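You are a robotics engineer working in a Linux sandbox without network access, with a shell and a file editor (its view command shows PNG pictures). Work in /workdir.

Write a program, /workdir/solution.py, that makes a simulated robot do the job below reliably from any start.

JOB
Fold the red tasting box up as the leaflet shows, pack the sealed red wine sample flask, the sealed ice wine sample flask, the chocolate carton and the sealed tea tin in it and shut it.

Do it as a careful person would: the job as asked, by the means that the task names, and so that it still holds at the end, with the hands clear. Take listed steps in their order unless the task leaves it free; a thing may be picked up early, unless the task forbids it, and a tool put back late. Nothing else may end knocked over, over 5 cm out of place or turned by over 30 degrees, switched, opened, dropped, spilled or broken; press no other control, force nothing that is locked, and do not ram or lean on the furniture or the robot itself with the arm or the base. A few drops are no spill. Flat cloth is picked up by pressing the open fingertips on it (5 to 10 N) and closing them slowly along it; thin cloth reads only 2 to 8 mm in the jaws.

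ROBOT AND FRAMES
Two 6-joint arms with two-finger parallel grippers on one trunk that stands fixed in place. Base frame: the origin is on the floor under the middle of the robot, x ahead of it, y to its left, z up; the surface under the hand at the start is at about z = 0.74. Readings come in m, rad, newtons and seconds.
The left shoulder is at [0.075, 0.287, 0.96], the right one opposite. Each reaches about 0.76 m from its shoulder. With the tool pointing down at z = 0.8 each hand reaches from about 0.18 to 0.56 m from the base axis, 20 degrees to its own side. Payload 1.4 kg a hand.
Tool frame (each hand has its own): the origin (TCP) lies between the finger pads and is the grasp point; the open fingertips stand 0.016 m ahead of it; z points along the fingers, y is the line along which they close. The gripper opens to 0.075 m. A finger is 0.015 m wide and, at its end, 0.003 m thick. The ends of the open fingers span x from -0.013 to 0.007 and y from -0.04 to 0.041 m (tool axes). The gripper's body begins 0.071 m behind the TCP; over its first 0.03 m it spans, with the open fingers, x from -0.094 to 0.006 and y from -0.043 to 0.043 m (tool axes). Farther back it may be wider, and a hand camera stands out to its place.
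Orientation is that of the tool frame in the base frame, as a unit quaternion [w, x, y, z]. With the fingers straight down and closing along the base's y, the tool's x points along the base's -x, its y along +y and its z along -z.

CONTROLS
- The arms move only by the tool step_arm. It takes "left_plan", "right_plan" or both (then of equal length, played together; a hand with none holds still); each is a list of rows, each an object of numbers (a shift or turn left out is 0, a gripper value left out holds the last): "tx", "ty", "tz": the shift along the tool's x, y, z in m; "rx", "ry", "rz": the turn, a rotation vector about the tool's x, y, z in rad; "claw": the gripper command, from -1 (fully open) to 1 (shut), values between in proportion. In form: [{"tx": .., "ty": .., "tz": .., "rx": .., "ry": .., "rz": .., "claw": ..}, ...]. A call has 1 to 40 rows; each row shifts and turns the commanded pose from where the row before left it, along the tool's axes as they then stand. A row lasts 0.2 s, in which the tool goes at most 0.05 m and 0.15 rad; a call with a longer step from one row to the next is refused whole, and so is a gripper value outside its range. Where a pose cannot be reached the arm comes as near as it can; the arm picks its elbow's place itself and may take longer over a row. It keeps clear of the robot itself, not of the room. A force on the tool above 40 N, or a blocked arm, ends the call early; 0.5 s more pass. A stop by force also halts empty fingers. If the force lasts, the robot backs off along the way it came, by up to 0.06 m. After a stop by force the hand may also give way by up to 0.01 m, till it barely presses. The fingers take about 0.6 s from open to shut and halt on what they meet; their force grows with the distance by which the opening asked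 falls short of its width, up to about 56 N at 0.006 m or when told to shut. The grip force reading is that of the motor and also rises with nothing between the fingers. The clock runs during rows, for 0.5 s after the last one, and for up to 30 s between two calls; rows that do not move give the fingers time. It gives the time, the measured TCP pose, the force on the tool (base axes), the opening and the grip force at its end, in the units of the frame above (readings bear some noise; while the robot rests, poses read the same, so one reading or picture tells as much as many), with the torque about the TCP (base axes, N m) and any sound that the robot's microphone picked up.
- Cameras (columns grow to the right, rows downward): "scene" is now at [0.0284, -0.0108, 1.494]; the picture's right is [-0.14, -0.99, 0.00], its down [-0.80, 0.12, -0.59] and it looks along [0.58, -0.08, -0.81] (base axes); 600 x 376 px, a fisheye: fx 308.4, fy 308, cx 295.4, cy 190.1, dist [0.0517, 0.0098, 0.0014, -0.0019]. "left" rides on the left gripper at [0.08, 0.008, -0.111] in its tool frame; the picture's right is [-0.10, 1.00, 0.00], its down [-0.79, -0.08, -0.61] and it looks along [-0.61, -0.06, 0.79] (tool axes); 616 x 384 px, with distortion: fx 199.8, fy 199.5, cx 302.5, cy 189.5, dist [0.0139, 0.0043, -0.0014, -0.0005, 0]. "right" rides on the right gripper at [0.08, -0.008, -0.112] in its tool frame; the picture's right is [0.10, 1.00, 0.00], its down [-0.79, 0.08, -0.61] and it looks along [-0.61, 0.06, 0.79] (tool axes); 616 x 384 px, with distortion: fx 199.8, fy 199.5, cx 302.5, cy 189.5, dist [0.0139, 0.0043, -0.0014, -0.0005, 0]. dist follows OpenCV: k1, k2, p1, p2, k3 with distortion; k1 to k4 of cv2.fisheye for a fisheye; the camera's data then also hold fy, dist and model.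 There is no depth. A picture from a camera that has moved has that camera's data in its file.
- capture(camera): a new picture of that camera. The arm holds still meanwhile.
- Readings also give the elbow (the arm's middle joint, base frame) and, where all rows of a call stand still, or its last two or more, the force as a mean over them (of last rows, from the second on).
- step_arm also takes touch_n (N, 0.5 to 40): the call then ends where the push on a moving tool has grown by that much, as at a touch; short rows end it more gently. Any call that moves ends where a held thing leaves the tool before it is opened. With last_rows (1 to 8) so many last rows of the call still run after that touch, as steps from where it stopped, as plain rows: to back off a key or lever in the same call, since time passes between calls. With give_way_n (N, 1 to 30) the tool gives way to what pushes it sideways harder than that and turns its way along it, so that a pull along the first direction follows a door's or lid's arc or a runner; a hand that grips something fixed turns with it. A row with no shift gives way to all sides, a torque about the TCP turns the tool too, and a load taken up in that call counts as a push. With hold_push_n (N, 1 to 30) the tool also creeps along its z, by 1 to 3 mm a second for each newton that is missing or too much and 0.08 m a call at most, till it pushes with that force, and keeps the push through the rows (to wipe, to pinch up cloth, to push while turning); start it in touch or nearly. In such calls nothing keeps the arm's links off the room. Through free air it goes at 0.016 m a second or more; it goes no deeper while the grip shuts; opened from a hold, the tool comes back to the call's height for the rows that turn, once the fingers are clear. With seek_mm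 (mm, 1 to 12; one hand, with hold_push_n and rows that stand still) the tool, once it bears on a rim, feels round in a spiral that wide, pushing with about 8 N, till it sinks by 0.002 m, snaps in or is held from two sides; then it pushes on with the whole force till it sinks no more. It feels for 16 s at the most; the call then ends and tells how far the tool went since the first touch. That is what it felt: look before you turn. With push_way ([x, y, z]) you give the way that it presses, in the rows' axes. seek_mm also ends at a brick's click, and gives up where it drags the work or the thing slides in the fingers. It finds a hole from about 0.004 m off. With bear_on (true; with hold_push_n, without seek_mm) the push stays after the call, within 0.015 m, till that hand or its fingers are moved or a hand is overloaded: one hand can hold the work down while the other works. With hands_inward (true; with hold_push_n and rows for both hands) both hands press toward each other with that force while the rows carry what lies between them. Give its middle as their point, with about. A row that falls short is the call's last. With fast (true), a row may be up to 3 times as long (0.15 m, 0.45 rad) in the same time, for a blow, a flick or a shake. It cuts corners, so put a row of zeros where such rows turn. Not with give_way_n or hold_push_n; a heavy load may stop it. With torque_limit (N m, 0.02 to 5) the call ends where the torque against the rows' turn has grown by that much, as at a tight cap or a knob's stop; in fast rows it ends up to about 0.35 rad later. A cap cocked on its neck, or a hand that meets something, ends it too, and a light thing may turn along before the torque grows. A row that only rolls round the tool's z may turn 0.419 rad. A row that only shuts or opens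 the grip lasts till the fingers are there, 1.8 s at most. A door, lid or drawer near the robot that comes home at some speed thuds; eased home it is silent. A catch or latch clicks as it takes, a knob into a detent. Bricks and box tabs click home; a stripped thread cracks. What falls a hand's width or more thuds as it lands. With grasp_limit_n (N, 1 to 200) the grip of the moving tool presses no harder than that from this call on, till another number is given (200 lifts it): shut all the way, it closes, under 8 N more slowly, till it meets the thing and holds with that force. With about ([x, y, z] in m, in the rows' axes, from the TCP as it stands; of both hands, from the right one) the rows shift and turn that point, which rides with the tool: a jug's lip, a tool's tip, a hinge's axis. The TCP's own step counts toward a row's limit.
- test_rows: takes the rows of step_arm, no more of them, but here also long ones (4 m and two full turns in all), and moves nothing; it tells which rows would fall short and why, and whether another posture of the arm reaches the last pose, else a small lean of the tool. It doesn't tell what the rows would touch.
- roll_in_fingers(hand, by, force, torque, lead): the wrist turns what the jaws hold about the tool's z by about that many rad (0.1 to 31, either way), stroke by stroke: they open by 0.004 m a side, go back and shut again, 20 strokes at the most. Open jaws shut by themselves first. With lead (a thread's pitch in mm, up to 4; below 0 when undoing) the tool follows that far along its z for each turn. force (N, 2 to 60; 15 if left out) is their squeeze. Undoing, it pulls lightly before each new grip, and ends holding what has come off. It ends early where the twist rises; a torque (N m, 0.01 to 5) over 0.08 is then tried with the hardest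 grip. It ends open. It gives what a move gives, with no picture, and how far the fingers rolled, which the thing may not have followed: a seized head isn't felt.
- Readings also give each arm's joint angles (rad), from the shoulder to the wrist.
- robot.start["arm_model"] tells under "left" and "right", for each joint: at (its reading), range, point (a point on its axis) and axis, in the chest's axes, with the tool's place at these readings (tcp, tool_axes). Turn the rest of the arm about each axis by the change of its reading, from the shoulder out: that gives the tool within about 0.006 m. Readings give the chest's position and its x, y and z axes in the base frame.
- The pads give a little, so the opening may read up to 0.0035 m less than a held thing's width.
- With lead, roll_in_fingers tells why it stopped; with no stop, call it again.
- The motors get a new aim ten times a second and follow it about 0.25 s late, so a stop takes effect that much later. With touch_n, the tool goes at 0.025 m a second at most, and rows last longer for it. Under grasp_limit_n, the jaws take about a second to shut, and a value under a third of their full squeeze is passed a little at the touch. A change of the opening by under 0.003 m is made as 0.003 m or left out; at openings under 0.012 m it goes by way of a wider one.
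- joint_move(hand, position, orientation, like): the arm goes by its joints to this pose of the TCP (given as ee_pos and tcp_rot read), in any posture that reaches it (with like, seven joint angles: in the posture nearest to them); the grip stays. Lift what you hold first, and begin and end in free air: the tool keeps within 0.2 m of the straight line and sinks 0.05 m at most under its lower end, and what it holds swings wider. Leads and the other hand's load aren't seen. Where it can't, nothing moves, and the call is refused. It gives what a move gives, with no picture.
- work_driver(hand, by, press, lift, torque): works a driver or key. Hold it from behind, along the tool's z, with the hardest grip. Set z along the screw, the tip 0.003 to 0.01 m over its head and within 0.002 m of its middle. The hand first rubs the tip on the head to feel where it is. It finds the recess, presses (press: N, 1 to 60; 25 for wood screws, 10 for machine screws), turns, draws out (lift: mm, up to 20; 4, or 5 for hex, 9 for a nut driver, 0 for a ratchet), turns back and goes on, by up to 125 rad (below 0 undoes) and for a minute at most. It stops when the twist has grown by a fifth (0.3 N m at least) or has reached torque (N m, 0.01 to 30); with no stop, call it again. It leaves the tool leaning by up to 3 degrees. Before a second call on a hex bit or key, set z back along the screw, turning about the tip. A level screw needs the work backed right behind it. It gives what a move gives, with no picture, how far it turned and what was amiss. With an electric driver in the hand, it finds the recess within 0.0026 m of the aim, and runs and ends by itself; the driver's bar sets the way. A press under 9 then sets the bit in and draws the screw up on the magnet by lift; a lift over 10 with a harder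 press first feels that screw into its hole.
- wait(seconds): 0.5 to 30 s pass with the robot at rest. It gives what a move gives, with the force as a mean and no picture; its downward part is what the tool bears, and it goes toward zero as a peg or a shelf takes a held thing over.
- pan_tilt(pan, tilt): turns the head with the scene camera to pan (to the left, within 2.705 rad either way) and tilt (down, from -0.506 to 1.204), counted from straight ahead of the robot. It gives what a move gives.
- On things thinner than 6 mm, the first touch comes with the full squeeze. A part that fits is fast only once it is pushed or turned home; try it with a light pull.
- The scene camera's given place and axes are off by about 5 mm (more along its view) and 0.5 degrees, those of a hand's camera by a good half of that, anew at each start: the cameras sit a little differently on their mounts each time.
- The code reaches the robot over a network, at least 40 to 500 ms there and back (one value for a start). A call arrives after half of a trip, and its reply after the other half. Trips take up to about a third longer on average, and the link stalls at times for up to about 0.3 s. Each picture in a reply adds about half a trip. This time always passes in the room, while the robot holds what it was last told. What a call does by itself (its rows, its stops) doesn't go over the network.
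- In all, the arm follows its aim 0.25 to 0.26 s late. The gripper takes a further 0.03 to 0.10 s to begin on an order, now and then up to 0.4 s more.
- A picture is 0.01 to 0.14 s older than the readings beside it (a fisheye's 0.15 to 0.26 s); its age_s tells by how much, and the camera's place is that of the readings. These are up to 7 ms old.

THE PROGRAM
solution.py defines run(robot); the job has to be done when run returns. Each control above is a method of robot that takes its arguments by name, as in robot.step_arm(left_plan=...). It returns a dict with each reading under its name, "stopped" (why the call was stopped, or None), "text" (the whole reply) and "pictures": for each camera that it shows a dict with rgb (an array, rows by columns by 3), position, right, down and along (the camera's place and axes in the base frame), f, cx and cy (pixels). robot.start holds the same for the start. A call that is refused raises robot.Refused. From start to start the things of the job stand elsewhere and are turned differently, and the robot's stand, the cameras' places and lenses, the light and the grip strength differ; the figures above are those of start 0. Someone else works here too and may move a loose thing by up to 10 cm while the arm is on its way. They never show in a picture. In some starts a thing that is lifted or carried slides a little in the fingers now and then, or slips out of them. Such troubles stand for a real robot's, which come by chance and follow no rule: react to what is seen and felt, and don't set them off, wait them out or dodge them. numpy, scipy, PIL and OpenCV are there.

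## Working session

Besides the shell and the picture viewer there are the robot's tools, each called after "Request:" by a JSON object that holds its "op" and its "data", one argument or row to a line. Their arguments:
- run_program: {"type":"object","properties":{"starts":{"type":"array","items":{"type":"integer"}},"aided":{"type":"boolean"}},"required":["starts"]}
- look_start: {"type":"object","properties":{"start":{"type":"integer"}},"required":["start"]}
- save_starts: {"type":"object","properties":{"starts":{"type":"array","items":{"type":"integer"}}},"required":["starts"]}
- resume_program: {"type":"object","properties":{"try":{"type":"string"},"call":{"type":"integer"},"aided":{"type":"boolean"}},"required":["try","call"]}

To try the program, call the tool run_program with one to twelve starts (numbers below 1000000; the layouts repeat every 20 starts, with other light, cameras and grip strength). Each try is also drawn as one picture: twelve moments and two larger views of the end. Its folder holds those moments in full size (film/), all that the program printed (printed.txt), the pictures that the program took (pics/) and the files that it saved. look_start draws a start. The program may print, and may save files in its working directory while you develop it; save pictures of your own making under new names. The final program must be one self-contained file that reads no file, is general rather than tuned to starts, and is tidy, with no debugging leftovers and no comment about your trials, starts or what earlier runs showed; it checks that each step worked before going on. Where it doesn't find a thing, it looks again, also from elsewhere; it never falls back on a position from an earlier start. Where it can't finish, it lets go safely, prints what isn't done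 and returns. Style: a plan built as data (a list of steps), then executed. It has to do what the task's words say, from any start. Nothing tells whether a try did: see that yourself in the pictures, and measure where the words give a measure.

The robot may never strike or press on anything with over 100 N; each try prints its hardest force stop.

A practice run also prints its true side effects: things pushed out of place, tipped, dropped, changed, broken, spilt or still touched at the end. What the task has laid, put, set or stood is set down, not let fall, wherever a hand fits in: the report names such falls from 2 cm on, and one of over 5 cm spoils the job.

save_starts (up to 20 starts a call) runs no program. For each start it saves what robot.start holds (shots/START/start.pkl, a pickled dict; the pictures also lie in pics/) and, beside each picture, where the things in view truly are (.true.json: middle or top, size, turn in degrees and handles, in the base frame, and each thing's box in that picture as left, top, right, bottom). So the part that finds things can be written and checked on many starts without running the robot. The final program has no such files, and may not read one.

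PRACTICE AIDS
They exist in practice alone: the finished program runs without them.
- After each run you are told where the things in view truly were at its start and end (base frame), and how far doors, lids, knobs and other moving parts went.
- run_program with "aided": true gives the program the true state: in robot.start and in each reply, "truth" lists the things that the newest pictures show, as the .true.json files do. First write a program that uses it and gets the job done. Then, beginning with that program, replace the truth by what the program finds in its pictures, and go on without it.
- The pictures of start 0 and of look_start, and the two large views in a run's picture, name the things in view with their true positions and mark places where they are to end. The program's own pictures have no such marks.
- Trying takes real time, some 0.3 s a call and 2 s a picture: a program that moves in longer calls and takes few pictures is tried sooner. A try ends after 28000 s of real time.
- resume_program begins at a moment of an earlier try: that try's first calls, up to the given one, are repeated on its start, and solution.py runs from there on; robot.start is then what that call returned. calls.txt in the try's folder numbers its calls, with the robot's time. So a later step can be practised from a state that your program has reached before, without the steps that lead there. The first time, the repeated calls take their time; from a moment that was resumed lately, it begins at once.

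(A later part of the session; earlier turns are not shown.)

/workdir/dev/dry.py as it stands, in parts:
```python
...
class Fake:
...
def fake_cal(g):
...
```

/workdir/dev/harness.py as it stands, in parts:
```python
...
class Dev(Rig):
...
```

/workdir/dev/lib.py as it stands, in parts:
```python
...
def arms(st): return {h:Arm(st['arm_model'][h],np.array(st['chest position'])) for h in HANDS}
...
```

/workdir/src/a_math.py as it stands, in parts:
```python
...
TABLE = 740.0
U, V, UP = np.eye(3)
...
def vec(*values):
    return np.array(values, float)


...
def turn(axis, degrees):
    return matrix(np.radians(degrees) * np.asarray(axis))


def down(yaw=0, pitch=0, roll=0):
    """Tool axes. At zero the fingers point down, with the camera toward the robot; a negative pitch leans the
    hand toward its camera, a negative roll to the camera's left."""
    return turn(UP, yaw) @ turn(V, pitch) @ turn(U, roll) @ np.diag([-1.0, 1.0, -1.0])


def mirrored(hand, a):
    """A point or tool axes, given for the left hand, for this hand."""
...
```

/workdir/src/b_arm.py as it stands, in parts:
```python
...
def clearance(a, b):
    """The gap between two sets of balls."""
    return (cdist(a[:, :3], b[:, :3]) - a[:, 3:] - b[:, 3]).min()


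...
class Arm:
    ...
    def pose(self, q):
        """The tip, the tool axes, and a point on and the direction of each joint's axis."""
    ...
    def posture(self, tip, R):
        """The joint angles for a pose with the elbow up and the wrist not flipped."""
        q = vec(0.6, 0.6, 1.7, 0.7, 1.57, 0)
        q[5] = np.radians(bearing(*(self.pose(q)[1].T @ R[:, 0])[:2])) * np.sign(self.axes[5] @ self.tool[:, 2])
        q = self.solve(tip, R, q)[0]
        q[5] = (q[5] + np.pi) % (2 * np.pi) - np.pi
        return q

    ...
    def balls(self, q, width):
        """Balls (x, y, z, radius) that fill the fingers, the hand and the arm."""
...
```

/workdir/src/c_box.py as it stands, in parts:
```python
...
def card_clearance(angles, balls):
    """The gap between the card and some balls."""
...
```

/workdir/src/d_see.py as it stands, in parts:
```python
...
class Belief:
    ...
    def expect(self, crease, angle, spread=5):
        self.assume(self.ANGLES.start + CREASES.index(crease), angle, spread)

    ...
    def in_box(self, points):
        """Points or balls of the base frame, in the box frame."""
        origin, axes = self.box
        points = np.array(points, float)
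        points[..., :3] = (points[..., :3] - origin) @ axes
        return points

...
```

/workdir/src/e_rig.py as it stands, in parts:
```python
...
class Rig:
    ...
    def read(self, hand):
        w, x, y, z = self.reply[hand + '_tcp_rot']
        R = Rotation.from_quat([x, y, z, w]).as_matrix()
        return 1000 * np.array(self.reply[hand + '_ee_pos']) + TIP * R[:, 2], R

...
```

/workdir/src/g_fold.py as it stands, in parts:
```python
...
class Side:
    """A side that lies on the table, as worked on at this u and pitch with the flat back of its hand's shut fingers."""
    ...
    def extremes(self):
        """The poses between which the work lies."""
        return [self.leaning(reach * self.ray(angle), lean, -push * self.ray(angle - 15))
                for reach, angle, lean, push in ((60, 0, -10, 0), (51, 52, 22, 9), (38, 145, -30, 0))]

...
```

```bash
cd /workdir; cat src/g_fold.py
```

```text
# ---------------------------------------------------------------- folding

class Hold:
    """A fingertip that keeps the box down, at that one of some places and in that posture in which it has
    most room beside the other hand's work."""

    def __init__(self, rig, hand, places, work, force):
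        self.rig, self.hand = rig, hand
        busy = np.vstack([rig.posture(OTHER[hand], aim)[1] for aim in work])

        def room(choice):
            _, balls, free = rig.posture(hand, rig.pose(*choice, 0, force=force))
            upper = rig.belief.in_box(balls[balls[:, 2] > TABLE + 25])
            return min(free, clearance(balls, busy), 3 * card_clearance(rig.belief.angles, upper) - 10)

        choices = [(vec(*place, 2), mirrored(hand, turn(U, roll) @ down(yaw, pitch)))
                   for place in places for yaw in (20, -15, -50, -90, -125) for pitch in (0, -20, -35) for roll in (0, -25)]
        self.place, self.R = max(choices, key=room)
        rig.say('hold', self.place, self.R[:, 0], self.R[:, 2], round(room((self.place, self.R))))  # dev
        self.spot = rig.pose(self.place, self.R, 0)
        self.above = rig.pose(self.place + 10 * UP, self.R, 0)

    def take(self, force):
        self.spot = self.rig.pose(self.place, self.R, 0)
        self.rig.go({self.hand: [self.press(0), self.press(force)]}, step=8)

    def press(self, force, against=(0, 0, 0)):
        return self.spot._replace(wrench=np.r_[self.rig.belief.box[1] @ against - force * UP, 0, 0, 0])


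class Side:
    """A side that lies on the table, as worked on at this u and pitch with the flat back of its hand's shut fingers."""

    def __init__(self, rig, hand, u, pitch):
        self.rig, self.hand, self.name, self.length = rig, hand, hand + ' side', 51
        self.hinge, self.out, self.R = PANELS[self.name].hinge + u * U, PANELS[self.name].out, down(0, pitch)
        self.touch = vec(6 * (pitch < 0), -2 * SIGN[hand], 0)

    @property
    def angle(self):
        return self.rig.belief.angles[self.name]

    def ray(self, angle):
        return self.out * cos(angle) + UP * sin(angle)

    def leaning(self, place, lean, force=(0, 0, 0)):
        """The leading fingertip at a place given from the crease, the hand leaning over the side (below 0: away)."""
        return self.rig.pose(self.hinge + place, turn(np.cross(self.out, UP), lean) @ self.R, 0, self.touch, force)

    def pose(self, place, lean, force=(0, 0, 0)):
        """The same, with as nearly this lean as the arm can take."""
        aims = [self.leaning(place, lean + change, force) for change in sorted(range(-15, 16, 3), key=abs)]
        return next((aim for aim in aims if self.rig.posture(self.hand, aim)[2] > 4), aims[0])

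    def extremes(self):
        """The poses between which the work lies."""
        return [self.leaning(reach * self.ray(angle), lean, -push * self.ray(angle - 15))
                for reach, angle, lean, push in ((60, 0, -10, 0), (51, 52, 22, 9), (38, 145, -30, 0))]

    def room(self):
        return min(25, *(self.rig.posture(self.hand, aim)[2] for aim in self.extremes()))


def take_position(rig, side, hold):
    """Hold the box down with one hand, bring the other beside the side's edge and look."""
    beside = side.pose(side.out * (side.length + 10) + 10 * UP, 15)
    rig.travel({side.hand: beside, hold.hand: hold.above})
    rig.settle(*HANDS, within=2.5, tries=1)
    hold.take(12)
    rig.check(side.hand)


def prise(rig, side, hold, push=12):
    """Get a side's edge off the table: press on it toward the crease and take it up by friction."""
    out, length = side.out, side.length
    for _ in range(5):
        if side.angle > 9:
            return
        rig.go({side.hand: [side.pose(out * (length + 7) + 3 * UP, 15), side.pose(out * (length + 5), 15, -2 * UP),
                            side.pose(out * length, 15, -3 * out - 2 * UP), side.pose(out * length, 15, -push * out - 2 * UP)],
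                hold.hand: [hold.press(14)] * 3 + [hold.press(14, 0.7 * push * out)]}, step=5)
        arc = [(0, 1), (3, 1), (7, 1), (12, 1), (19, 1), (28, 0.95), (38, 0.9), (48, 0.8), (58, 0.6)]
        rig.go({side.hand: [side.pose(length * side.ray(a), 15 + 0.15 * a,
                                      min(2.5, 1 + 0.3 * a) * side.ray(a + 90) - push * part * side.ray(a)) for a, part in arc],
                hold.hand: [hold.press(14, 0.7 * push * part * cos(a) * out) for a, part in arc]}, step=20)
        rig.go({side.hand: [side.pose((length + 9) * side.ray(42), 15), side.pose(out * (length + 10) + 14 * UP, 15)],
                hold.hand: [hold.press(10)]})
        rig.belief.expect(side.name, 16, 12)
        rig.belief.loosen(2)
        rig.look(side.hand, 12)
        rig.look(hold.hand, 8)
        rig.tell('prise')  # dev
    raise Failed(f'the {side.name} does not come off the table')


def overfold(rig, side, hold, to, seconds):
    """Go under a raised side, bend it this far over and keep it there while the crease sets."""
    length, start = side.length, side.angle

    def under(angle, push):
        lean = np.interp(angle, [10, 50], [-10, -30])
        place = length * side.ray(angle) - 13 * side.ray(max(angle, 85 + lean))
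        return side.pose(vec(*place[:2], max(place[2], 0) + 1), lean, push * side.ray(min(angle + 90, max(angle + 90, 150))))

    first = under(start, 0)
    path = [first._replace(tip=first.tip + rig.belief.box[1] @ side.out * 9)]
    path += [under(a, np.interp(a, [start, start + 25], [1, 2.5])) for a in np.linspace(start, to, 10)]
    rig.go({side.hand: path + [under(to, 4)], hold.hand: [hold.press(10)]}, step=13)
    rig.wait(seconds)
    rig.go({side.hand: [side.pose((length - 10) * side.ray(a), -30) for a in (to - 25, 100, 60)]}, step=20)
    rig.belief.expect(side.name, 0.6 * to, 8)


def raise_side(rig, hand):
    s = SIGN[hand]
    side = max((Side(rig, hand, *way) for way in ((0, 0), (-25, 0), (25, 0), (40, 0), (-40, 0), (-30, -12))), key=Side.room)
    rig.say('side', side.hinge, side.touch, round(side.room()))  # dev
    hold = Hold(rig, OTHER[hand], [(side.hinge[0] + 5, -v * s) for v in (38, 20)], side.extremes()[1:], 5 * side.out - 14 * UP)
    take_position(rig, side, hold)
    prise(rig, side, hold)
    overfold(rig, side, hold, 143, 6)
    measure(rig, side.name)
    rig.tell('side')  # dev


def pinching(direction, flip):
    """Tool axes, as on the flat blank, of fingers that pinch a panel and point this way along it."""
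    along = vec(cos(direction), sin(direction), 0)
    return np.c_[np.cross(flip * UP, along), flip * UP, along]


def on_side(hand, angle, u, height, pitch):
    """The place and tool axes of a hand that pinches the side next to it, which stands at this angle."""
    s = SIGN[hand]
    R, shift = placed({hand + ' side': angle})[hand + ' side']
    return R @ vec(u, s * (106 + height), 0) + shift, R @ pinching(-s * (90 + pitch), -s)


def slide(rig, course, hand='right'):
    """Take the box by an upright side and slide it through some places."""
    def grip(pitch, place, width=0, height=31, lift=0):
        point, R = on_side(hand, rig.belief.angles[hand + ' side'], 0, height, pitch)
        return Aim(vec(*place[:2], TABLE + lift) + turn(UP, place[2]) @ point, turn(UP, place[2]) @ R, width, NO_PUSH)

    def room(pitch):
        return min(20, *(rig.posture(hand, grip(pitch, place, 24, 66))[2] for place in (rig.belief.place, *course)))

    pitch = max((0, -10, 10, -20, -30), key=room)
    rig.travel({hand: grip(pitch, rig.belief.place, 24, 66), OTHER[hand]: rest(OTHER[hand])})
    rig.check(hand)
    start, end = rig.belief.place, course[-1]
    rig.go({hand: [grip(pitch, start, 24, 56), grip(pitch, start, 24)]}, step=15)
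    rig.settle(hand, within=2.5, tries=1)
    rig.go({hand: [grip(pitch, start)] * 3 + [grip(pitch, place, lift=2) for place in course]}, step=12, swing=0.07)
    rig.settle(hand, within=3)
    rig.go({hand: [grip(pitch, end, 20)] * 3 + [grip(pitch, end, 20, 85)]})
    rig.belief.assume(Belief.PLACE, end, 1)
    rig.check(hand, 6)
    rig.tell('slid')  # dev


def slide_to_bench(rig):
    course, rig.course = rig.course[1:], rig.course[-1:] * 2
    slide(rig, course)


def fold_ear(rig, hand, end):
    """Pinch an ear and turn it in as far as the wrist goes. Its side is kept short of upright, or the ear would jam."""
    s, e, side, ear = SIGN[hand], {'front': -1, 'back': 1}[end], hand + ' side', f'{hand} {end} ear'
    start = rig.belief.angles[ear]

    def grip(way, angle, width=0, lift=0):
        R, shift = placed({side: min(rig.belief.angles[side], 84), ear: angle})[ear]
        return rig.pose(R @ vec(e * (92 if way[0] else 104), s * (133 + lift), 0) + shift, R @ turn(U, -90 * s) @ down(*way), width)

    def farthest(way):
        angle = start
        while angle < 150 and rig.posture(hand, grip(way, angle, 28 * (angle == start)))[2] > 0:
            angle += 3
        return angle - 3

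    way = max(((yaw, pitch) for pitch in (0, -8, 8, -16, 16, -24) for yaw in (0, 180)),
              key=lambda way: farthest(way) - abs(way[1]) / 2)
    most = farthest(way)
    rig.say(ear, way, most)  # dev
    stroke = [grip(way, a) for a in np.linspace(start, most, int((most - start) / 7) + 2)]
    hold = Hold(rig, OTHER[hand], [(190, -50 * s), (150, -85 * s), (-5, -55 * s)], stroke[::4], -6 * UP)
    rig.travel({hand: grip(way, start, 24, 32), hold.hand: hold.above})
    hold.take(6)
    rig.check(hand)
    rig.go({hand: [grip(way, start, 24, 20), grip(way, start, 24)]}, step=15)
    rig.settle(hand, within=2.5, tries=1)
    rig.go({hand: [grip(way, a) for a in [start] * 2 + [*np.arange(start, most, 7), most]]}, swing=0.135)
    rig.wait(5)
    back = 0.58 * most
    rig.go({hand: [grip(way, a) for a in np.arange(most, back, -7)] + [grip(way, back, 20)] * 3 + [grip(way, back, 20, 36)]}, swing=0.135)
    rig.belief.expect(ear, back, 8)
    measure(rig, ear)
    rig.tell(ear)  # dev


def tip_tray(rig, wall, ways, lean, squeeze, end_x):
    """Take the tray by both sides and tip it onto a wall, so that the table folds that wall up. Of the ways to do it
    (how far, the hands' pitch, the x at which the crease then lies) the first within reach is taken."""
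    hinge, out, x = PANELS[wall].hinge, PANELS[wall].out, rig.belief.box[0][0]

    def grip(hand, way, tilt, width=0, lift=0, push=0, base=0):
        most, pitch, crease_x = way
        place, R = on_side(hand, rig.belief.angles[hand + ' side'] if width else lean, 25 * out[0], 31 + lift, pitch)
        tipped = turn(np.cross(UP, out), tilt)
        place = hinge + tipped @ (place - hinge)
        place[0] += base + (crease_x - x - hinge[0] - base) * (1 - cos(tilt)) / (1 - cos(most))
        return rig.pose(place, tipped @ R, width, force=-push * UP)

    def both(stages, **options):
        rig.go({h: [grip(h, way, *stage) for stage in stages] for h in HANDS}, **options)

    def room(way):
        return min(6, *(rig.posture(h, grip(h, way, *stage))[2] for h in HANDS
                        for stage in ((0, 24, 35), (way[0] / 2,), (way[0],), (0, 20, 0, 0, moved))))

    moved = max(shift for shift in np.arange(end_x - x, -100, -2) if leaflet_gap(rig, rig.belief.place + shift * U) > 4)
    way = max(ways, key=room)
    angle = way[0]
    rig.say('tip', way, round(room(way)), round(moved))  # dev
    rig.travel({h: grip(h, way, 0, 24, 35) for h in HANDS})
    rig.check('left')
    rig.look('right')
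    both([(0, 24, 25), (0, 24)], step=15)
    rig.settle(*HANDS, within=2.5, tries=1)
    tilts = np.linspace(0, angle, 15)
    both([(0,)] * 3 + [(a, 0, 0, 2) for a in tilts], grasp_limit_n=squeeze)
    rig.say([rig.reply[h + '_finger_force'] for h in HANDS])  # dev
    rig.wait(5)
    both([(a, 0, 0, 0, moved) for a in [*tilts[::-1], 0]] + [(0, 20, 0, 0, moved)] * 3)
    both([(0, 20, 40, 0, moved)], grasp_limit_n=200)
    rig.belief.x[Belief.PLACE] += rig.belief.box[1] @ U * moved
    rig.belief.expect(wall, 36, 6)
    measure(rig, wall)
    rig.tell(wall)  # dev


def roll_front(rig, hand):
    """Push the front wall up against a side that the other hand keeps upright, roll the inner wall over the ears
    with one finger while the other backs the front wall, and pinch the two together till the tabs are home."""
    s, v, other = SIGN[hand], 15 * SIGN[hand], OTHER[hand]
    R0 = mirrored(hand, down(-90, -15))
    ahead = np.sign(R0[0, 1]) * V

    def at(wall, roll, lean, width, push=0, off=2):
        R, shift = placed({'front wall': wall, 'wall top': roll / 2, 'inner wall': roll / 2})['inner wall']
        edge = R @ vec(-171.5, v, -off) + shift
        aims = [rig.pose(edge + 15 * turn(V, max(wall + roll, 104 + angle)) @ U, turn(V, angle) @ R0, width,
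                         ahead * width / 2, push * R[:, 2]) for angle in range(lean, lean + 31, 3)]
        return next((aim for aim in aims if rig.posture(hand, aim)[2] > 4), aims[0])

    def side(angle, width, lift=0, push=0):
        return rig.pose(*on_side(other, angle, 12, 29 + lift, 5), width, force=push * vec(0, s * 0.5, -1))

    wall, now = rig.belief.angles['front wall'], rig.belief.angles[other + ' side']
    stages = [(wall, 0, -5, 0, 0, 14), (wall, 0, -5, 0), (60, 8, -15, 0, 1), (80, 22, -20, 20, 1.5), (90, 35, -25, 44, 2), (92, 60, -25, 44, 3), (92, 90, -20, 44, 4),
              (91, 115, -10, 40, 4), (90, 140, 0, 32, 3)]
    rig.travel({hand: at(*stages[0]), other: side(now, 24, 35)}, 110)
    rig.go({other: [side(now, 24), side(now, 24), side(90, 0), side(90, 0), side(92, 0, 0, 6)]}, step=15)
    rig.belief.expect(other + ' side', 91, 2)
    rig.check(hand)

    def astride(z, width, lean=0, push=0):
        return rig.pose((-66, v, z), turn(V, lean) @ R0, width, -ahead * max(width, 6) / 2, -push * UP)

    rig.go({hand: [at(*stage) for stage in stages]}, step=12)
    rig.go({hand: [astride(4, 26, 0, 10)]}, step=12)
    rig.go({hand: [astride(7, 24), astride(8, 14)]}, step=12)
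    rig.go({hand: [astride(8, 0, -3), astride(8, 0, -8), astride(8, 0)]}, step=12)
    rig.wait(2)
    rig.go({hand: [rig.pose((-63, v, z), R0, 26) for z in (10, 10, 10, 75)], other: [side(90, 20)] * 3 + [side(90, 20, 40)]})
    for crease in ('front wall', 'wall top', 'inner wall', *(f'{h} {part}' for h in HANDS for part in ('side', 'front ear'))):
        rig.belief.expect(crease, 90, 1)
    rig.belief.loosen(4)
    rig.look(hand, 12)
    rig.look(other, 12)
    rig.tell('rolled')  # dev


def press_tabs(rig, hand):
    """Pinch the rolled wall lightly, which brings its tabs over their slots, and press it down till they click."""
    other, s = OTHER[hand], SIGN[hand]

    def pinch(z, width):
        return rig.pose((-63, 66 * s, z), mirrored(hand, down(-90, -15)), width)

    def press(z, force=0):
        return rig.pose((-62, -62 * s, z), turn(V, 8) @ mirrored(other, down(-10, 0, -8)), 0, force=-force * UP)

    rig.travel({hand: pinch(68, 30), other: press(66)})
    rig.check(other)
    rig.look(hand)
    rig.go({hand: [pinch(58, 30), pinch(12, 30)], other: [press(60)]}, step=15)
    rig.settle(*HANDS)
    rig.go({hand: [pinch(12, 0)] * 2}, grasp_limit_n=8)
    rig.go({other: [press(53, 20)]})
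    rig.go({hand: [pinch(12, 24)] * 2}, grasp_limit_n=200)
    for force in (24, 28):
        if rig.clicks < 2:
            rig.go({other: [press(53, force)]})
    rig.go({other: [press(53), press(85)], hand: [pinch(12, 24), pinch(80, 24)]})
```

```bash
cd /workdir; cat src/h_lid.py src/i_pack.py src/z_run.py; cat dev/harness.py dev/e9.py dev/mk.py dev/sum.sh dev/dryall.sh
```

```text
def fold_lid_flap(rig, hand, flap):
    """Pinch a wing or the tuck, and turn it in as far as the wrist goes, with the lid where that is farthest."""
    s, other = SIGN[hand], OTHER[hand]
    spot, ways, lids = ((262, 60), (130, 140, 150, 165), [(45, 15), (45, 25)]) if flap == 'tuck' else \
        ((196, 126), (100, 108, 116, 124, 130), [(45, 42)])

    def grip(way, back, lid, angle, width=0, away=0, sink=0):
        places = placed({'back wall': back, 'lid': lid, flap: angle})
        R, shift = places[flap]
        return rig.pose(R @ mirrored(hand, (*spot, 0)) + shift - sink * sin(angle) * places['lid'][0][:, 2],
                        R @ pinching(-s * way, -s), width, away * UP)

    def reaches(*stage):
        return rig.posture(hand, grip(*stage))[2] > 0

    def lid():
        return rig.belief.angles['back wall'], rig.belief.angles['lid']

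    def span(choice):
        way, bent = choice
        least = next((a for a in range(10, 41, 5) if reaches(way, *lid(), a, 36, 35, 35) and reaches(way, *lid(), a)), None)
        most = next((a for a in range(110 if flap == 'tuck' else 150, 80, -2) if reaches(way, *bent, a)), None)
        return (most, -least) if most and least else (0, 0)

    way, bent = max(((way, bent) for way in ways for bent in lids), key=span)
    most, least = np.abs(span((way, bent)))
    if not most:
        raise OutOfReach(f'the {hand} hand cannot reach the {flap}')
    rig.say(flap, way, bent, most, least)  # dev
    press = [rig.pose((-25, -96 * s, z), mirrored(other, down(0, 0, -60)), 0, force=-f * UP) for z, f in ((64, 0), (51, 0), (51, 8))]
    rig.travel({hand: grip(way, *lid(), least, 36, 35, 35), other: press[0]}, 110)
    rig.go({other: press[1:]}, step=8)
    rig.check(hand)
    rig.settle(hand, within=2.5, tries=1)
    rig.go({hand: [grip(way, *lid(), least, 36, 0, 35)]}, step=15)
    start, rest = vec(*lid(), least), 0.58 * most
    stages = [start, start, *np.linspace(start, (*bent, 80), 6), *np.linspace((*bent, 80), (*bent, most), 8)[1:]]
    rig.go({hand: [grip(way, *stage) for stage in stages]}, step=15)
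    rig.wait(8)
    rig.go({hand: [grip(way, *bent, a) for a in np.linspace(most, rest, 8)]}, step=15)
    free = (40, 20)
    if flap == 'tuck':
        far = next(a for a in range(66, 20, -3) if reaches(way, 50, a, 45))
        rig.say('far', far)  # dev
        rig.go({hand: [grip(way, *stage) for stage in np.linspace((*bent, rest), (50, far, 45), 5)]}, step=15)
        rig.wait(3)
        free = (48, 0.55 * far)
    rig.go({hand: [grip(way, *free, rest)] + [grip(way, *free, rest, 24)] * 3 + [grip(way, *free, rest, 24, 45)]}, step=15)
    for crease, angle in zip(('back wall', 'lid', flap), (*free, rest)):
        rig.belief.expect(crease, angle, 6)
    measure(rig, flap)
    rig.tell(flap)  # dev


def spread_sides(rig):
    """Push both sides out as far as the ears let them go, to make room for the wings."""
    def at(hand, v, z, push=0):
        return rig.pose(mirrored(hand, (-20, v, z)), mirrored(hand, down(20, 0, 3)), 0, force=push * SIGN[hand] * V)

    rig.travel({h: at(h, 91, 64) for h in HANDS})
    rig.check('left')
    stages = [(91, 40), (103, 40), (103, 40, 3), (103, 40, 3), (103, 40, 3), (103, 40), (91, 40), (91, 80)]
    rig.go({h: [at(h, *stage) for stage in stages] for h in HANDS}, step=10)


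def shut_lid(rig, hand):
    """Straddle the lid's front crease, draw the lid over with the far finger, squeeze the tuck in with the near one,
    and lower it behind the front wall."""
    v, R0, other = 20 * SIGN[hand], mirrored(hand, down(-90, -20)), OTHER[hand]
    ahead, creases = np.sign(R0[0, 1]) * V, ('back wall', 'lid', 'tuck')

    def ray(angle):
        return vec(cos(angle), 0, sin(angle))

    def corner(back, lid):
        return vec(65, v, 1) + 52 * ray(back) + 121.2 * ray(back + lid)

    def behind(back, lid, lean, off=0, lift=0):
        place = corner(back, lid) - 27 * ray(max(back + lid, 90 - lean)) + (off + 1) * U + lift * UP
        return rig.pose(place, turn(V, lean) @ R0, OPEN, ahead * OPEN / 2)

    def squeeze(lid, tuck):
        far, near = corner(90, lid) - 27 * ray(90 + lid), corner(90, lid) + 27 * ray(90 + lid + tuck)
        width = norm(far - near) + CARD
        return rig.pose(far + ray(lid), turn(V, -bearing(*(far - near)[::2])) @ R0, width, ahead * width / 2)

    def now():
        return [rig.belief.angles[crease] for crease in creases]

    def advance(path, *angles):
        rig.go({hand: path}, step=10)
        for crease, angle in zip(creases, angles):
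            rig.belief.expect(crease, angle, 6)
        rig.belief.loosen(3)
        seen = [rig.look(h, 12) for h in (other, hand)]
        rig.tell('advance')  # dev
        if not any(seen) or sum(now()[:2]) < sum(angles[:2]) - 8:
            raise Failed('the lid is stuck')

    rig.travel({hand: behind(*now()[:2], -10, 18, 72),
                other: rig.pose((-10, -200 * SIGN[hand], 130), mirrored(other, down(-75, -35)), OPEN)}, 130)
    rig.check(hand)
    back, lid, tuck = now()
    rig.go({hand: [behind(back, lid, -10, 18)]}, step=20)
    rig.settle(hand, within=2.5, tries=1)
    advance([behind(*stage) for stage in ((back, lid, -10), (max(back, 70), max(lid, 30), -5), (90, max(lid, 40), 0),
                                          (90, 54, 0))], 90, 54, tuck)
    rig.go({hand: [behind(90, 54, -10)]})
    rig.settle(hand, within=2)
    advance([squeeze(58, angle) for angle in np.linspace(tuck, 118, 6)], 90, 62, 112)
    advance([squeeze(66, 116), squeeze(73, 112)], 90, 75, 108)
    advance([behind(90, 76, 0), behind(90, 90, 5), behind(90, 90, 5)._replace(wrench=vec(0, 0, -2, 0, 0, 0))], 90, 90, 90)
    rig.wait(5)
    rig.go({hand: [behind(90, 90, 5, 0, 40)]}, step=10)
    survey(rig)
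    rig.tell('shut')  # dev


# ---------------------------------------------------------------- packing

GRIP_HEIGHT = 7


def grip_room(rig, hand, aim):
    """How much room the joints, the elbow's bend and the card leave a hand there."""
    q, balls, free = rig.posture(hand, aim)
    return min(free, 30 * (q[2] - 0.3), 8 + card_clearance(rig.belief.angles, rig.belief.in_box(balls)), 15)


def pick_up(rig, name, goal):
    """Take a sample by its sides, leaning as suits both where it lies and goal(yaw, pitch), where it is to go."""
    item, hand = ITEMS[name], ITEMS[name].hand

    def grip(yaw, pitch):
        spot = rig.spots[name]
        if item.length != item.width:
            yaw = spot[2] + 180 * round((yaw - spot[2]) / 180)
        return Aim(vec(*spot[:2], TABLE + GRIP_HEIGHT), down(yaw, pitch), item.width + 22, NO_PUSH)

    def room(way):
        return min(grip_room(rig, hand, aim) for aim in (grip(*way), goal(*way))) - abs(way[1]) / 10 + cos(way[0]) / 2

    def shift_seen_from(height):
        rig.go({hand: [rig.lifted(hand, grip(*way), height)]}, step=20)
        rig.settle(hand, within=2.5, tries=1)
        before = rig.spots[name]
        if not sight(rig, name, rig.shoot(hand), before, 36):
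            raise Failed(f'the {name} has moved')
        return norm((rig.spots[name] - before)[:2])

    yaws = rig.spots[name][2] + np.arange(0, 360, 30 if item.length == item.width else 180)
    way = max(((yaw, pitch) for yaw in yaws for pitch in range(-40, 31, 10)), key=room)
    rig.say('way', way, round(room(way)))  # dev
    rig.travel({hand: rig.lifted(hand, grip(*way), 85)})
    if not sight(rig, name, rig.shoot(hand), rig.spots[name], 120):
        raise Failed(f'the {name} is no longer where it was')
    if not any(shift_seen_from(item.height + 14) < 7 for _ in range(3)) or shift_seen_from(GRIP_HEIGHT) > 12:
        raise Failed(f'the {name} does not stay in its place')
    rig.go({hand: [rig.aim[hand]._replace(width=0)] * 2}, grasp_limit_n=10)
    if abs(rig.width(hand) - item.width) > 6:
        raise Failed(f'the fingers have missed the {name}')
    rig.load = {hand: rig.aim[hand]}
    return way


def carry(rig, name, goal):
    """Pick a sample up and set its middle down where the fingertips of goal(yaw, pitch) are."""
    item, hand = ITEMS[name], ITEMS[name].hand
    way = pick_up(rig, name, goal)
    rig.travel({hand: rig.lifted(hand, goal(*way)._replace(width=0), 75)}, 75)
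    shot = rig.shoot(hand)
    rig.belief.loosen(4)
    rig.learn(shot, 12)
    tip, R = rig.tool(hand)
    offset, yaws = 0, bearing(*R[:2, 1]) + vec(80, 90, 100)
    if sight(rig, name, shot, tip, 18, tip[2] - TABLE - GRIP_HEIGHT, yaws):
        offset = (middle(item, rig.spots[name]) - tip) @ np.cross(R[:, 1], UP)
    aim = goal(*way)
    aim = aim._replace(tip=aim.tip - offset * np.cross(aim.R[:, 1], UP))
    rig.go({hand: [rig.lifted(hand, aim._replace(width=0), 66)]})
    rig.settle(hand)
    rig.go({hand: [aim._replace(width=0, wrench=vec(0, 0, -1, 0, 0, 0))]}, step=12)
    rig.load = {}
    rig.go({hand: [aim] * 3 + [rig.lifted(hand, aim, 85)]}, step=15, grasp_limit_n=200)
    shot = rig.shoot(hand)
    rig.belief.loosen(3)
    rig.learn(shot, 12)
    if not sight(rig, name, shot, aim.tip, 24, 0, yaws):
        raise Failed(f'the {name} is not to be seen where it was put')


def is_aside(rig, name):
    return name in rig.spots and room_beside(rig, footprint(ITEMS[name], rig.spots[name])) > -8 * ITEMS[name].flask


def set_aside(rig, name):
    """Move a sample to a free place near by, out of the way of the folding."""
    locate(rig, name, survey(rig))
    item, spot = ITEMS[name], rig.spots[name]
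    others = np.vstack([footprint(ITEMS[other], where) for other, where in rig.spots.items() if other != name])

    def merit(place):
        outline = footprint(item, place)
        room = min(room_beside(rig, outline), -away_from(rig.belief.table, outline).max(), cdist(outline, others).min() - 15)
        return min(room, 25) - norm((place - spot)[:2]) / 30 - (place[2] != spot[2])

    place = max((vec(x, y * SIGN[item.hand], yaw) for x in range(300, 521, 20) for y in range(60, 561, 15)
                 for yaw in (spot[2], 0)), key=merit)
    rig.say('aside', place, round(merit(place)))  # dev
    carry(rig, name, lambda yaw, pitch: Aim(middle(item, place) + GRIP_HEIGHT * UP, down(yaw if place[2] else 0, pitch),
                                            item.width + 20, NO_PUSH))


def is_packed(rig, name):
    if name not in rig.spots:
        return False
    u, v, _ = rig.belief.in_box(footprint(ITEMS[name], rig.spots[name])).T
    return -57 < u.min() and u.max() < 64 and np.abs(v).max() < 103


def pack(rig, name):
    item = ITEMS[name]
    u, v, yaw = item.berth
    locate(rig, name, survey(rig))
    if not is_packed(rig, name):
        carry(rig, name, lambda _, pitch: rig.pose((u, v, CARD + GRIP_HEIGHT), down(yaw, pitch), item.width + 8))
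    rig.tell(name)  # dev


# ---------------------------------------------------------------- the job

def folded(crease, least):
    return lambda rig: rig.belief.angles[crease] >= least


def is_shut(rig):
    angles = rig.belief.angles
    return angles['back wall'] > 82 and angles['back wall'] + angles['lid'] > 176


# A step: what it is for, what does it and with which arguments, and what tells that it is done (None: having run).
Step = namedtuple('Step', 'purpose act arguments done')
PLAN = [
    Step('find the flat box', calibrate, (), None),
    Step('find the samples', locate_all, (), None),
    Step('choose where to fold the box', choose_bench, (), None),
    *(Step(f'set the {name} aside', set_aside, (name,), partial(is_aside, name=name))
      for name, item in ITEMS.items() if not item.flask),
    Step('fold the right side up', raise_side, ('right',), folded('right side', 72)),
    Step('slide the box into place', slide_to_bench, (), lambda rig: is_at(rig, rig.course[-1])),
    Step('find the samples again', locate_all, (), None),
    *(Step(f'take the {name} out of the way', set_aside, (name,), partial(is_aside, name=name)) for name in ITEMS),
    Step('fold the left side up', raise_side, ('left',), folded('left side', 72)),
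    *(Step(f'fold the {h} {end} ear in', fold_ear, (h, end), folded(f'{h} {end} ear', 74))
      for h in HANDS for end in ('back', 'front')),
    Step('fold the front wall up', tip_tray, ('front wall', [(72, 15, 400), (72, 22, 400)], 86, 200, 380), folded('front wall', 28)),
    Step('roll the inner wall over the ears', roll_front, ('left',), folded('inner wall', 80)),
    Step('press the tabs home', press_tabs, ('left',), lambda rig: rig.clicks >= 2),
    Step('fold the back wall up', tip_tray, ('back wall', [(85, -46, 250), (85, -52, 240), (80, -52, 240)], 96, 12, 345), folded('back wall', 26)),
    *(Step(f'pack the {name}', pack, (name,), partial(is_packed, name=name)) for name in ITEMS),
    Step('bring the tray to the middle', slide, ([MIDDLE],), partial(is_at, place=MIDDLE)),
    *(Step(f'fold the {h} wing in', fold_lid_flap, (h, f'{h} wing'), folded(f'{h} wing', 77)) for h in HANDS),
    Step('fold the tuck in', fold_lid_flap, ('right', 'tuck'), folded('tuck', 52)),
    Step('spread the sides', spread_sides, (), None),
    Step('shut the lid', shut_lid, ('left',), is_shut)]


def let_go(rig):
    """Put back a sample that is still held, stop pressing, open the fingers and lift both hands."""
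    for hand, origin in rig.load.items():
        if rig.width(hand) > 15:
            rig.travel({hand: rig.lifted(hand, origin, 40)})
            rig.go({hand: [origin]}, step=12)
    rig.load = {}
    opened = {h: Aim(*rig.tool(h), min(rig.width(h) + 14, OPEN), NO_PUSH) for h in HANDS}
    rig.go({h: [aim] * 3 + [rig.lifted(h, aim, 85)] for h, aim in opened.items()}, step=15, grasp_limit_n=200)
    for hand in HANDS:
        rig.pin(hand)
    rig.show(*HANDS, tag='pinned')  # dev


def carry_out(rig, step, tries=5):
    """Work at a step till it is done. After a mishap, let go and take stock before trying again."""
    mishap = None
    for attempt in range(tries + 1):
        try:
            if mishap:
                let_go(rig)
                survey(rig)
                mishap = None
            if step.done and step.done(rig):
                return
            if attempt < tries:
                rig.say(f'== #{rig.calls} {step.purpose} {attempt or ""}')  # dev
                step.act(rig, *step.arguments)
                if not step.done:
                    return
        except (Failed, rig.robot.Refused) as error:
            mishap = error
            rig.say(f'#{rig.calls} MISHAP {error}')  # dev
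    raise Failed(mishap or f'{tries} tries did not do it')


import pickle, traceback
DRY=False; DIG=0; CHEAT=True
def I(v): return ','.join(str(int(round(x))) for x in v)
def AB(n): return ''.join(w[0] for w in n.replace('red tasting box ','').replace('lid wing','wing').replace('lid flap','tuck').split()).upper()
def tang(T): return ' '.join(sorted(f"{AB(t['name'])}={t['now']:.{DIG}f}" for t in T or [] if 'now' in t and abs(t['now'])>2))+''.join(f" B{I(np.array(t['centre'])*1000)},{t['yaw']+90:.0f},{t.get('tilt',0):.0f}" for t in T or [] if t['name']=='red tasting box')
class Dev(Rig):
    def __init__(s,robot):
        s.io=dict(out=open('out.txt','w'),log=[],states={},T=None,A={})
        if STATE:
            d=pickle.loads(STATE); A={}
            for h in HANDS: A[h]=Arm.__new__(Arm); A[h].__dict__.update(d['arms'][h])
            b=Belief(A); b.__dict__.update(d['belief']); d.update(arms=A,belief=b,aim={h:Aim(*a) for h,a in d['aim'].items()},robot=robot); s.__dict__.update(d)
        else: s.calls=0; Rig.__init__(s,robot)
    def mark(s):
        d={k:v for k,v in s.__dict__.items() if k not in('io','robot')}
        d.update(arms={h:a.__dict__ for h,a in s.arms.items()},belief={k:v for k,v in s.belief.__dict__.items() if k!='arms'},aim={h:tuple(a) for h,a in s.aim.items()},reply={k:v for k,v in s.reply.items() if k not in('pictures','truth')})
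        s.io['states'][s.calls]=pickle.dumps(d)
    def say(s,*a): print(*a,file=s.io['out'],flush=True)
    def call(s,control,**k):
        s.mark(); r=Rig.call(s,control,**k); s.calls+=1
        if r.get('truth'): s.io['T']=r['truth']
        for t in r.get('truth') or []:
            n=t['name'].replace('red tasting box ','').replace('lid wing','wing').replace('lid flap','tuck')
            if 'now' in t and n in CREASES: s.io['A'][n]=(t['now'],s.calls)
        extra=[(k,r[k]) for k in r if not any(x in k for x in ('allow','arm_model','_ee_pos','_tcp_rot','contact_force','wrist_torque','gripper_width','finger_force','joint angles','_elbow','chest','head pan','mean force','stops so far')) and k not in ('stopped','text','time','truth','pictures','taken')]
        if extra: s.say(f'#{s.calls} !!',str(extra)[:200])
        return r
    def show(s,*hs,tag=''):
        o=f'#{s.calls} {tag}'
        for h in hs:
            t=s.at(h); o+=f" {h[0]} {I(t)} e {I(t-s.belief.in_box(s.aim[h].tip))} F {I(s.reply[h+'_contact_force'])} w{s.width(h):.0f}"
        s.say(o,'|',tang(s.io['T']))
    def go(s,paths,*a,**k):
        import sys
        try: Rig.go(s,paths,*a,**k)
        finally:
            f=sys._getframe(1)
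            if f.f_code.co_name not in ('settle','calibrate','travel','take'): s.show(*paths,tag=f.f_code.co_name)
    def shoot(s,camera):
        sh=Rig.shoot(s,camera); s.io['log'].append(dict(call=s.calls,shot=(camera,sh.picture,sh.q,sh.widths),x=s.belief.x.copy(),P=s.belief.P.copy(),truth=s.io['T'])); return sh
    def look(s,camera,*a,**k):
        if DRY: s.calls+=1; return {n:(50,50) for n in PANELS}
        r=Rig.look(s,camera,*a,**k); s.io['log'][-1].update(x1=s.belief.x.copy(),counts=r)
        if not r: s.say(f'#{s.calls} look {camera} FAILED')
        return r
    def tell(s,tag=''):
        s.say(f"#{s.calls} [{tag}] t={s.reply['time']:.0f} est",' '.join(sorted(f'{AB(n)}={a:.0f}' for n,a in s.belief.angles.items() if abs(a)>2)),'B'+I(s.belief.x[Belief.PLACE]),'| true',tang(s.io['T']))
    def titems(s):
        T={t['name']:t for t in s.io['T'] or []}; b=T.get('red tasting box')
        if b: s.say('items',' '.join(f"{n.replace('sealed ','')[:3]} {I((np.array(t['centre'])-b['centre'])*1000@turn(UP,b['yaw']+90))},{t['yaw']-b['yaw']:.0f}" for n,t in T.items() if 'sealed' in n or 'choc' in n))
    def measured(s,creases):
        if not DRY: s.io['log'][-1].update(measure=creases,xm=s.belief.x.copy(),Pm=s.belief.P.copy(),A=dict(s.io['A']))
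    def cheat(s):
        for n,(a,c) in s.io['A'].items():
            if abs(a-s.belief.angles[n])>6 and c>s.calls-4:
                s.say('CHEAT' if CHEAT else 'OFF',n,round(s.belief.angles[n]),round(a))
                if CHEAT: s.belief.expect(n,a,2)
def run(robot):
    np.set_printoptions(suppress=True,linewidth=200,precision=2)
    g=Dev(robot)
    try: main(g)
    except Exception: g.say(f'#{g.calls}',' / '.join(l.strip() for l in traceback.format_exc().splitlines() if 'File' in l and 'line' in l)[-300:],traceback.format_exc().splitlines()[-1])
    g.mark(); pickle.dump(g.io['log'],open('log.pkl','wb')); pickle.dump(g.io['states'],open('states.pkl','wb'))
def main(g):
    for i in range(getattr(g,'step',0),len(PLAN)):
        g.step=i
        if PLAN[i].purpose.startswith(STOP): break
        carry_out(g,PLAN[i],TRIES)
        if PLAN[i].act in (pack,shut_lid): g.titems()
    g.tell('END')
STOP='xx'; TRIES=4
# mk.py exp1,exp2 [RUN CALL]
import sys,pickle,glob
st=None
if len(sys.argv)>2: st=pickle.load(open(glob.glob(f'/workdir/runs/{sys.argv[2]}*/states.pkl')[0],'rb'))[int(sys.argv[3])]
rd=lambda n:open(f'/workdir/dev/{n}.py').read()
open('/workdir/solution.py','w').write(''.join(open(f).read() for f in sorted(glob.glob('/workdir/src/*.py')))+f'\nSTATE={st!r}\n'+rd('harness')+''.join(rd(n) for n in sys.argv[1].split(',')))
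# sum.sh RUN [pattern]: brief log
for d in /workdir/runs/$1*/; do echo "--${d##*runs/}"; grep -E "${2:-== .* [0-9]$|MISHAP|CHEAT|OFF|FAILED|File|!!|END|items}" $d/out.txt | sed -E 's/File "solution.py", line [0-9]+, in (run|main|carry_out)( \/ )?//g' | cut -c1-${3:-170}; done
export OMP_NUM_THREADS=1 OPENBLAS_NUM_THREADS=1
(echo ${@:-$(seq 0 19)}) | tr ' ' '\n' | xargs -P2 -n1 python3 /workdir/dev/dry.py | sed -E 's/File "solution.py", line [0-9]+, in (run|main|carry_out)( \/ )?//g' | sort -n | cut -c1-330
```

```bash
cd /workdir; cat dev/dry.py; grep -E "hold|side|==" /tmp/dry/0/out.txt | cut -c1-150 | head -40; grep -E "^hold|^side" runs/039*5/out.txt | cut -c1-150 | head
```

```text
# kinematic dry run of solution.py: dry.py [start]
import os,sys; D='/tmp/dry/'+(sys.argv+['x'])[1]; os.makedirs(D,exist_ok=True); os.chdir(D)
exec(compile(open('/workdir/solution.py').read(),'solution.py','exec'))
DRY=True
class Fake:
    class Refused(Exception): pass
    def __init__(s,n):
        s.lim=dict(left=200,right=200)
        s.start=pickle.load(open(f'/workdir/shots/{n}/start.pkl','rb')); s.r={k:v for k,v in s.start.items() if k not in('arm_model',)}
        g=Dev(s); s.a=g.arms; s.c=dict(g.command); s.r.update(g.reply); s.r.update(stopped=None,text='')
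    def step_arm(s,**k):
        for h in HANDS:
            if h+'_plan' not in k: continue
            p,R=s.c[h]; p=p-TIP*R[:,2]; q=np.array(s.r[h+'_joint angles'])[JOINTS]; n=len(k[h+'_plan'])
            for w in k[h+'_plan']:
                t=np.array([w['tx'],w['ty'],w['tz']]); r=[w['rx'],w['ry'],w['rz']]; assert norm(t)<=0.05 and norm(r)<=0.15,(t,r)
                p=p+R@t*1000; R=R@matrix(r); q=s.a[h].solve(p+TIP*R[:,2],R,q)[0]
            s.c[h]=(p+TIP*R[:,2],R); s.r.update({h+'_ee_pos':p/1000,h+'_tcp_rot':np.roll(Rotation.from_matrix(R).as_quat(),1),h+'_joint angles':np.insert(q,2,0),h+'_gripper_width':(1-w['claw'])*0.0375})
            s.lim[h]=k.get('grasp_limit_n',s.lim[h])
            if s.lim[h]==10: s.r[h+'_gripper_width']=max(0.045,s.r[h+'_gripper_width'])
        s.r['time']+=0.2*n+0.7; return dict(s.r)
    def wait(s,seconds): s.r['time']+=seconds; return dict(s.r)
    def pan_tilt(s,**k): return dict(s.r)
    joint_move=pan_tilt
    def capture(s,camera): return dict(pictures=s.start['pictures'])
_go=Dev.go
def go(s,paths,*a,**k):
    _go(s,paths,*a,**k)
    for h in paths:
        q=s.belief.joints(h,*s.aim[h][:2],s.q(h))[0]; p,R=s.arms[h].pose(q)[:2]
        s.robot.r.update({h+'_ee_pos':(p-TIP*R[:,2])/1000,h+'_tcp_rot':np.roll(Rotation.from_matrix(R).as_quat(),1),h+'_joint angles':np.insert(q,2,0)})
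    s.reply=dict(s.robot.r)
Dev.go=go
import json,glob
NM={'red wine flask':'sealed red wine sample flask','ice wine flask':'sealed ice wine sample flask','chocolate carton':'chocolate carton','tea tin':'sealed tea tin'}
WORLD={}
def fake_cal(g):
    T={}
    for f in glob.glob(f'/workdir/shots/{n}/pics/*.true.json'): T.update({t['name']:t for t in json.load(open(f))['things']})
    b=g.belief; t=T['red tasting box']; b.x[60:63]=1000*t['centre'][0],1000*t['centre'][1],(t['yaw']+270)%360-180
    try: b.table,b.leaflet=pickle.load(open('/workdir/dev/tables.pkl','rb'))[int(n)%20]
    except Exception: b.table,b.leaflet=bounds(vec(700,-300,0)+square(600,600).reshape(-1,3)),bounds(vec(1000,0,0)+square(250,250).reshape(-1,3))
    for k,v in NM.items():
        y=T[v]['yaw']+90; WORLD[k]=vec(*(1000*np.array(T[v]['centre'])-11.5*ITEMS[k].flask*turn(UP,y)@U)[:2],y)
    park(g)
PLAN[0]=PLAN[0]._replace(act=fake_cal)
def sight(g,name,shot,near,span,lift=0,yaws=0):
    if lift or span==24: WORLD[name]=vec(*near[:2],bearing(*np.cross(g.aim[ITEMS[name].hand].R[:,1],UP)[:2]))
    g.spots[name]=WORLD.setdefault(name,g.spots.get(name)); return True
Dev.learn=lambda s,*a,**k:True
_pt=press_tabs
def press_tabs(g,h): _pt(g,h); g.clicks=2
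PLAN[:]=[p._replace(act=press_tabs) if p.act is _pt else p for p in PLAN]
if __name__=='__main__':
  for n in sys.argv[1:] or [11]:
    f=Fake(n); t0=f.r['time']; run(f)
    print(n,' ; '.join(l.strip() for l in open('out.txt') if any(k in l for k in ('MISHAP','File','course')))[-420:],'sim s',round(f.r['time']-t0))
== #0 find the flat box 
== #1 find the samples 
== #3 choose where to fold the box 
== #3 set the chocolate carton aside 
aside [ 300. -315.  -68.] 24
== #18 set the tea tin aside 
aside [ 520. -285.  104.] 23
== #33 fold the right side up 
side [   0. -106.    0.] [0. 2. 0.] 25
hold [ 5. 20.  2.] [ 0.54  0.55 -0.64] [-0.2  -0.65 -0.73] 34
#48 [side] t=70 est RS=86 B298,-33,14 | true 
== #48 slide the box into place 
== #54 find the samples again 
== #56 fold the left side up 
side [  0. 106.   0.] [ 0. -2.  0.] 25
hold [  5. -38.   2.] [-0.79 -0.21 -0.57] [ 0.55  0.15 -0.82] 16
#71 [side] t=108 est LS=86 RS=86 B345,-60,0 | true 
== #71 fold the left back ear in 
hold [150. -85.   2.] [-0.97 -0.23 -0.11] [ 0.    0.42 -0.91] 51
== #82 fold the left front ear in 
hold [190. -50.   2.] [-0.77  0.28 -0.57] [ 0.54 -0.2  -0.82] 57
== #93 fold the left front ear in 1
hold [190. -50.   2.] [-0.6  -0.72 -0.34] [ 0.22  0.26 -0.94] 53
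== #104 fold the right back ear in 
hold [150.  85.   2.] [-0.64  0.69 -0.32] [ 0.   -0.42 -0.91] 51
== #115 fold the right front ear in 
hold [190.  50.   2.] [-0.53  0.63 -0.57] [ 0.37 -0.44 -0.82] 57
== #126 fold the right front ear in 1
hold [190.  50.   2.] [-0.53  0.63 -0.57] [ 0.37 -0.44 -0.82] 57
== #137 fold the front wall up 
== #149 roll the inner wall over the ears 
== #160 press the tabs home 
== #170 fold the back wall up 
== #182 pack the red wine flask 
== #197 pack the ice wine flask 
== #212 pack the chocolate carton 
== #227 pack the tea tin 
== #242 bring the tray to the middle 
== #248 fold the left wing in 
== #260 fold the right wing in 
runs/039_start15/out.txt:side [ -25. -106.    0.] [0. 2. 0.] 25
runs/039_start15/out.txt:hold [-20.  38.   2.] [-0.    0.82 -0.57] [ 0.   -0.57 -0.82] 51
runs/039_start5/out.txt:side [ -30. -106.    0.] [6. 2. 0.] 6
runs/039_start5/out.txt:hold [-25.  38.   2.] [-0.97  0.23 -0.11] [ 0.   -0.42 -0.91] 50
runs/039_start5/out.txt:side [  0. 106.   0.] [ 0. -2.  0.] 25
runs/039_start5/out.txt:hold [  5. -20.   2.] [-0.77  0.5  -0.4 ] [ 0.54  0.17 -0.83] 50
runs/039_start5/out.txt:hold [190. -50.   2.] [-0.6  -0.51 -0.61] [ 0.22  0.63 -0.74] 40
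runs/039_start5/out.txt:hold [190. -50.   2.] [-0.53 -0.63 -0.57] [ 0.37  0.44 -0.82] 57
runs/039_start5/out.txt:hold [190. -50.   2.] [-0.53 -0.63 -0.57] [ 0.37  0.44 -0.82] 57
runs/039_start5/out.txt:hold [150.  85.   2.] [-0.64  0.69 -0.32] [ 0.   -0.42 -0.91] 52
```

```bash
cd /workdir; cat > dev/t5.py <<'EOF'
import sys; sys.argv=['x','5']
src=open('/workdir/dev/dry.py').read().split("if __name__")[0]
exec(src)
n='5'
f=Fake(n); g=Dev(f); fake_cal(g)
g.belief.x[60:63]=375,0,0; g.belief.expect('right side',84)
hand='left'; s=1
side=Side(g,hand,0,0); work=side.extremes()[1:]; force=5*side.out-14*UP
B=[g.posture(hand,a)[1] for a in work]; N=len(g.arms[hand].balls(np.zeros(6),0))
busy=np.vstack(B); bt=np.vstack([b[:N] for b in B]); bc=np.vstack([b[N:] if len(b)>N else b for b in B])
for v in (38,20):
  for yaw in (20,-15,-50):
    for pitch in (0,-20,-35):
      for roll in (0,-25):
        R=mirrored('right',turn(U,roll)@down(yaw,pitch))
        _,b,free=g.posture('right',g.pose(vec(5,-v,2),R,0,force=force))
        t,c=b[:N],b[N:]
        cc=lambda x:3*card_clearance(g.belief.angles,g.belief.in_box(x[x[:,2]>TABLE+25]))-10
        print(v,yaw,pitch,roll,'free %.0f tt %.0f cc %.0f all %.0f card t %.0f c %.0f'%(free,clearance(t,bt),clearance(c,bc),clearance(b,busy),cc(t),cc(c)))
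EOF
python3 dev/t5.py
```

```text
38 20 0 0 free 102 tt -22 cc -18 all -40 card t 52 c 17
38 20 0 -25 free 74 tt 64 cc 53 all 46 card t -26 c -46
38 20 -20 0 free 102 tt -16 cc -19 all -27 card t 53 c 75
38 20 -20 -25 free 99 tt 58 cc 54 all 42 card t 10 c -41
38 20 -35 0 free 68 tt 3 cc -15 all -15 card t 57 c 72
38 20 -35 -25 free 88 tt 68 cc 69 all 52 card t 32 c -50
38 -15 0 0 free 97 tt -49 cc -31 all -53 card t 52 c 113
38 -15 0 -25 free 99 tt 36 cc 23 all 17 card t 10 c -44
38 -15 -20 0 free 102 tt -4 cc -6 all -14 card t 53 c 59
38 -15 -20 -25 free 85 tt 73 cc 67 all 57 card t -13 c -38
38 -15 -35 0 free 68 tt 36 cc 30 all 18 card t 57 c 14
38 -15 -35 -25 free 24 tt 98 cc 87 all 71 card t -46 c -49
38 -50 0 0 free 95 tt -47 cc -32 all -47 card t 52 c 77
38 -50 0 -25 free 102 tt 13 cc 1 all -6 card t 44 c 3
38 -50 -20 0 free 102 tt 2 cc -3 all -11 card t 53 c 41
38 -50 -20 -25 free 40 tt 80 cc 61 all 49 card t -15 c -51
38 -50 -35 0 free 68 tt 53 cc 50 all 25 card t 44 c -38
38 -50 -35 -25 free -40 tt 102 cc 94 all 69 card t -43 c -49
20 20 0 0 free 102 tt -42 cc -21 all -54 card t 52 c 67
20 20 0 -25 free 74 tt 44 cc 37 all 26 card t -29 c -45
20 20 -20 0 free 102 tt -28 cc -35 all -44 card t 53 c 117
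20 20 -20 -25 free 99 tt 42 cc 40 all 27 card t 40 c -50
20 20 -35 0 free 68 tt -4 cc -33 all -33 card t 57 c 66
20 20 -35 -25 free 88 tt 50 cc 54 all 37 card t 50 c -30
20 -15 0 0 free 89 tt -54 cc -42 all -54 card t 52 c 112
20 -15 0 -25 free 99 tt 16 cc 7 all -3 card t 42 c 7
20 -15 -20 0 free 102 tt -17 cc -22 all -32 card t 53 c 110
20 -15 -20 -25 free 85 tt 57 cc 53 all 43 card t 16 c -45
20 -15 -35 0 free 68 tt 22 cc 19 all 2 card t 57 c 65
20 -15 -35 -25 free 24 tt 84 cc 73 all 53 card t 1 c -49
20 -50 0 0 free 86 tt -44 cc -45 all -45 card t 52 c 100
20 -50 0 -25 free 102 tt -7 cc -12 all -25 card t 52 c 33
20 -50 -20 0 free 102 tt -12 cc -14 all -22 card t 53 c 7
20 -50 -20 -25 free 40 tt 63 cc 46 all 32 card t 10 c -51
20 -50 -35 0 free 68 tt 36 cc 38 all 7 card t 7 c 12
20 -50 -35 -25 free -40 tt 84 cc 81 all 51 card t -36 c -65
```

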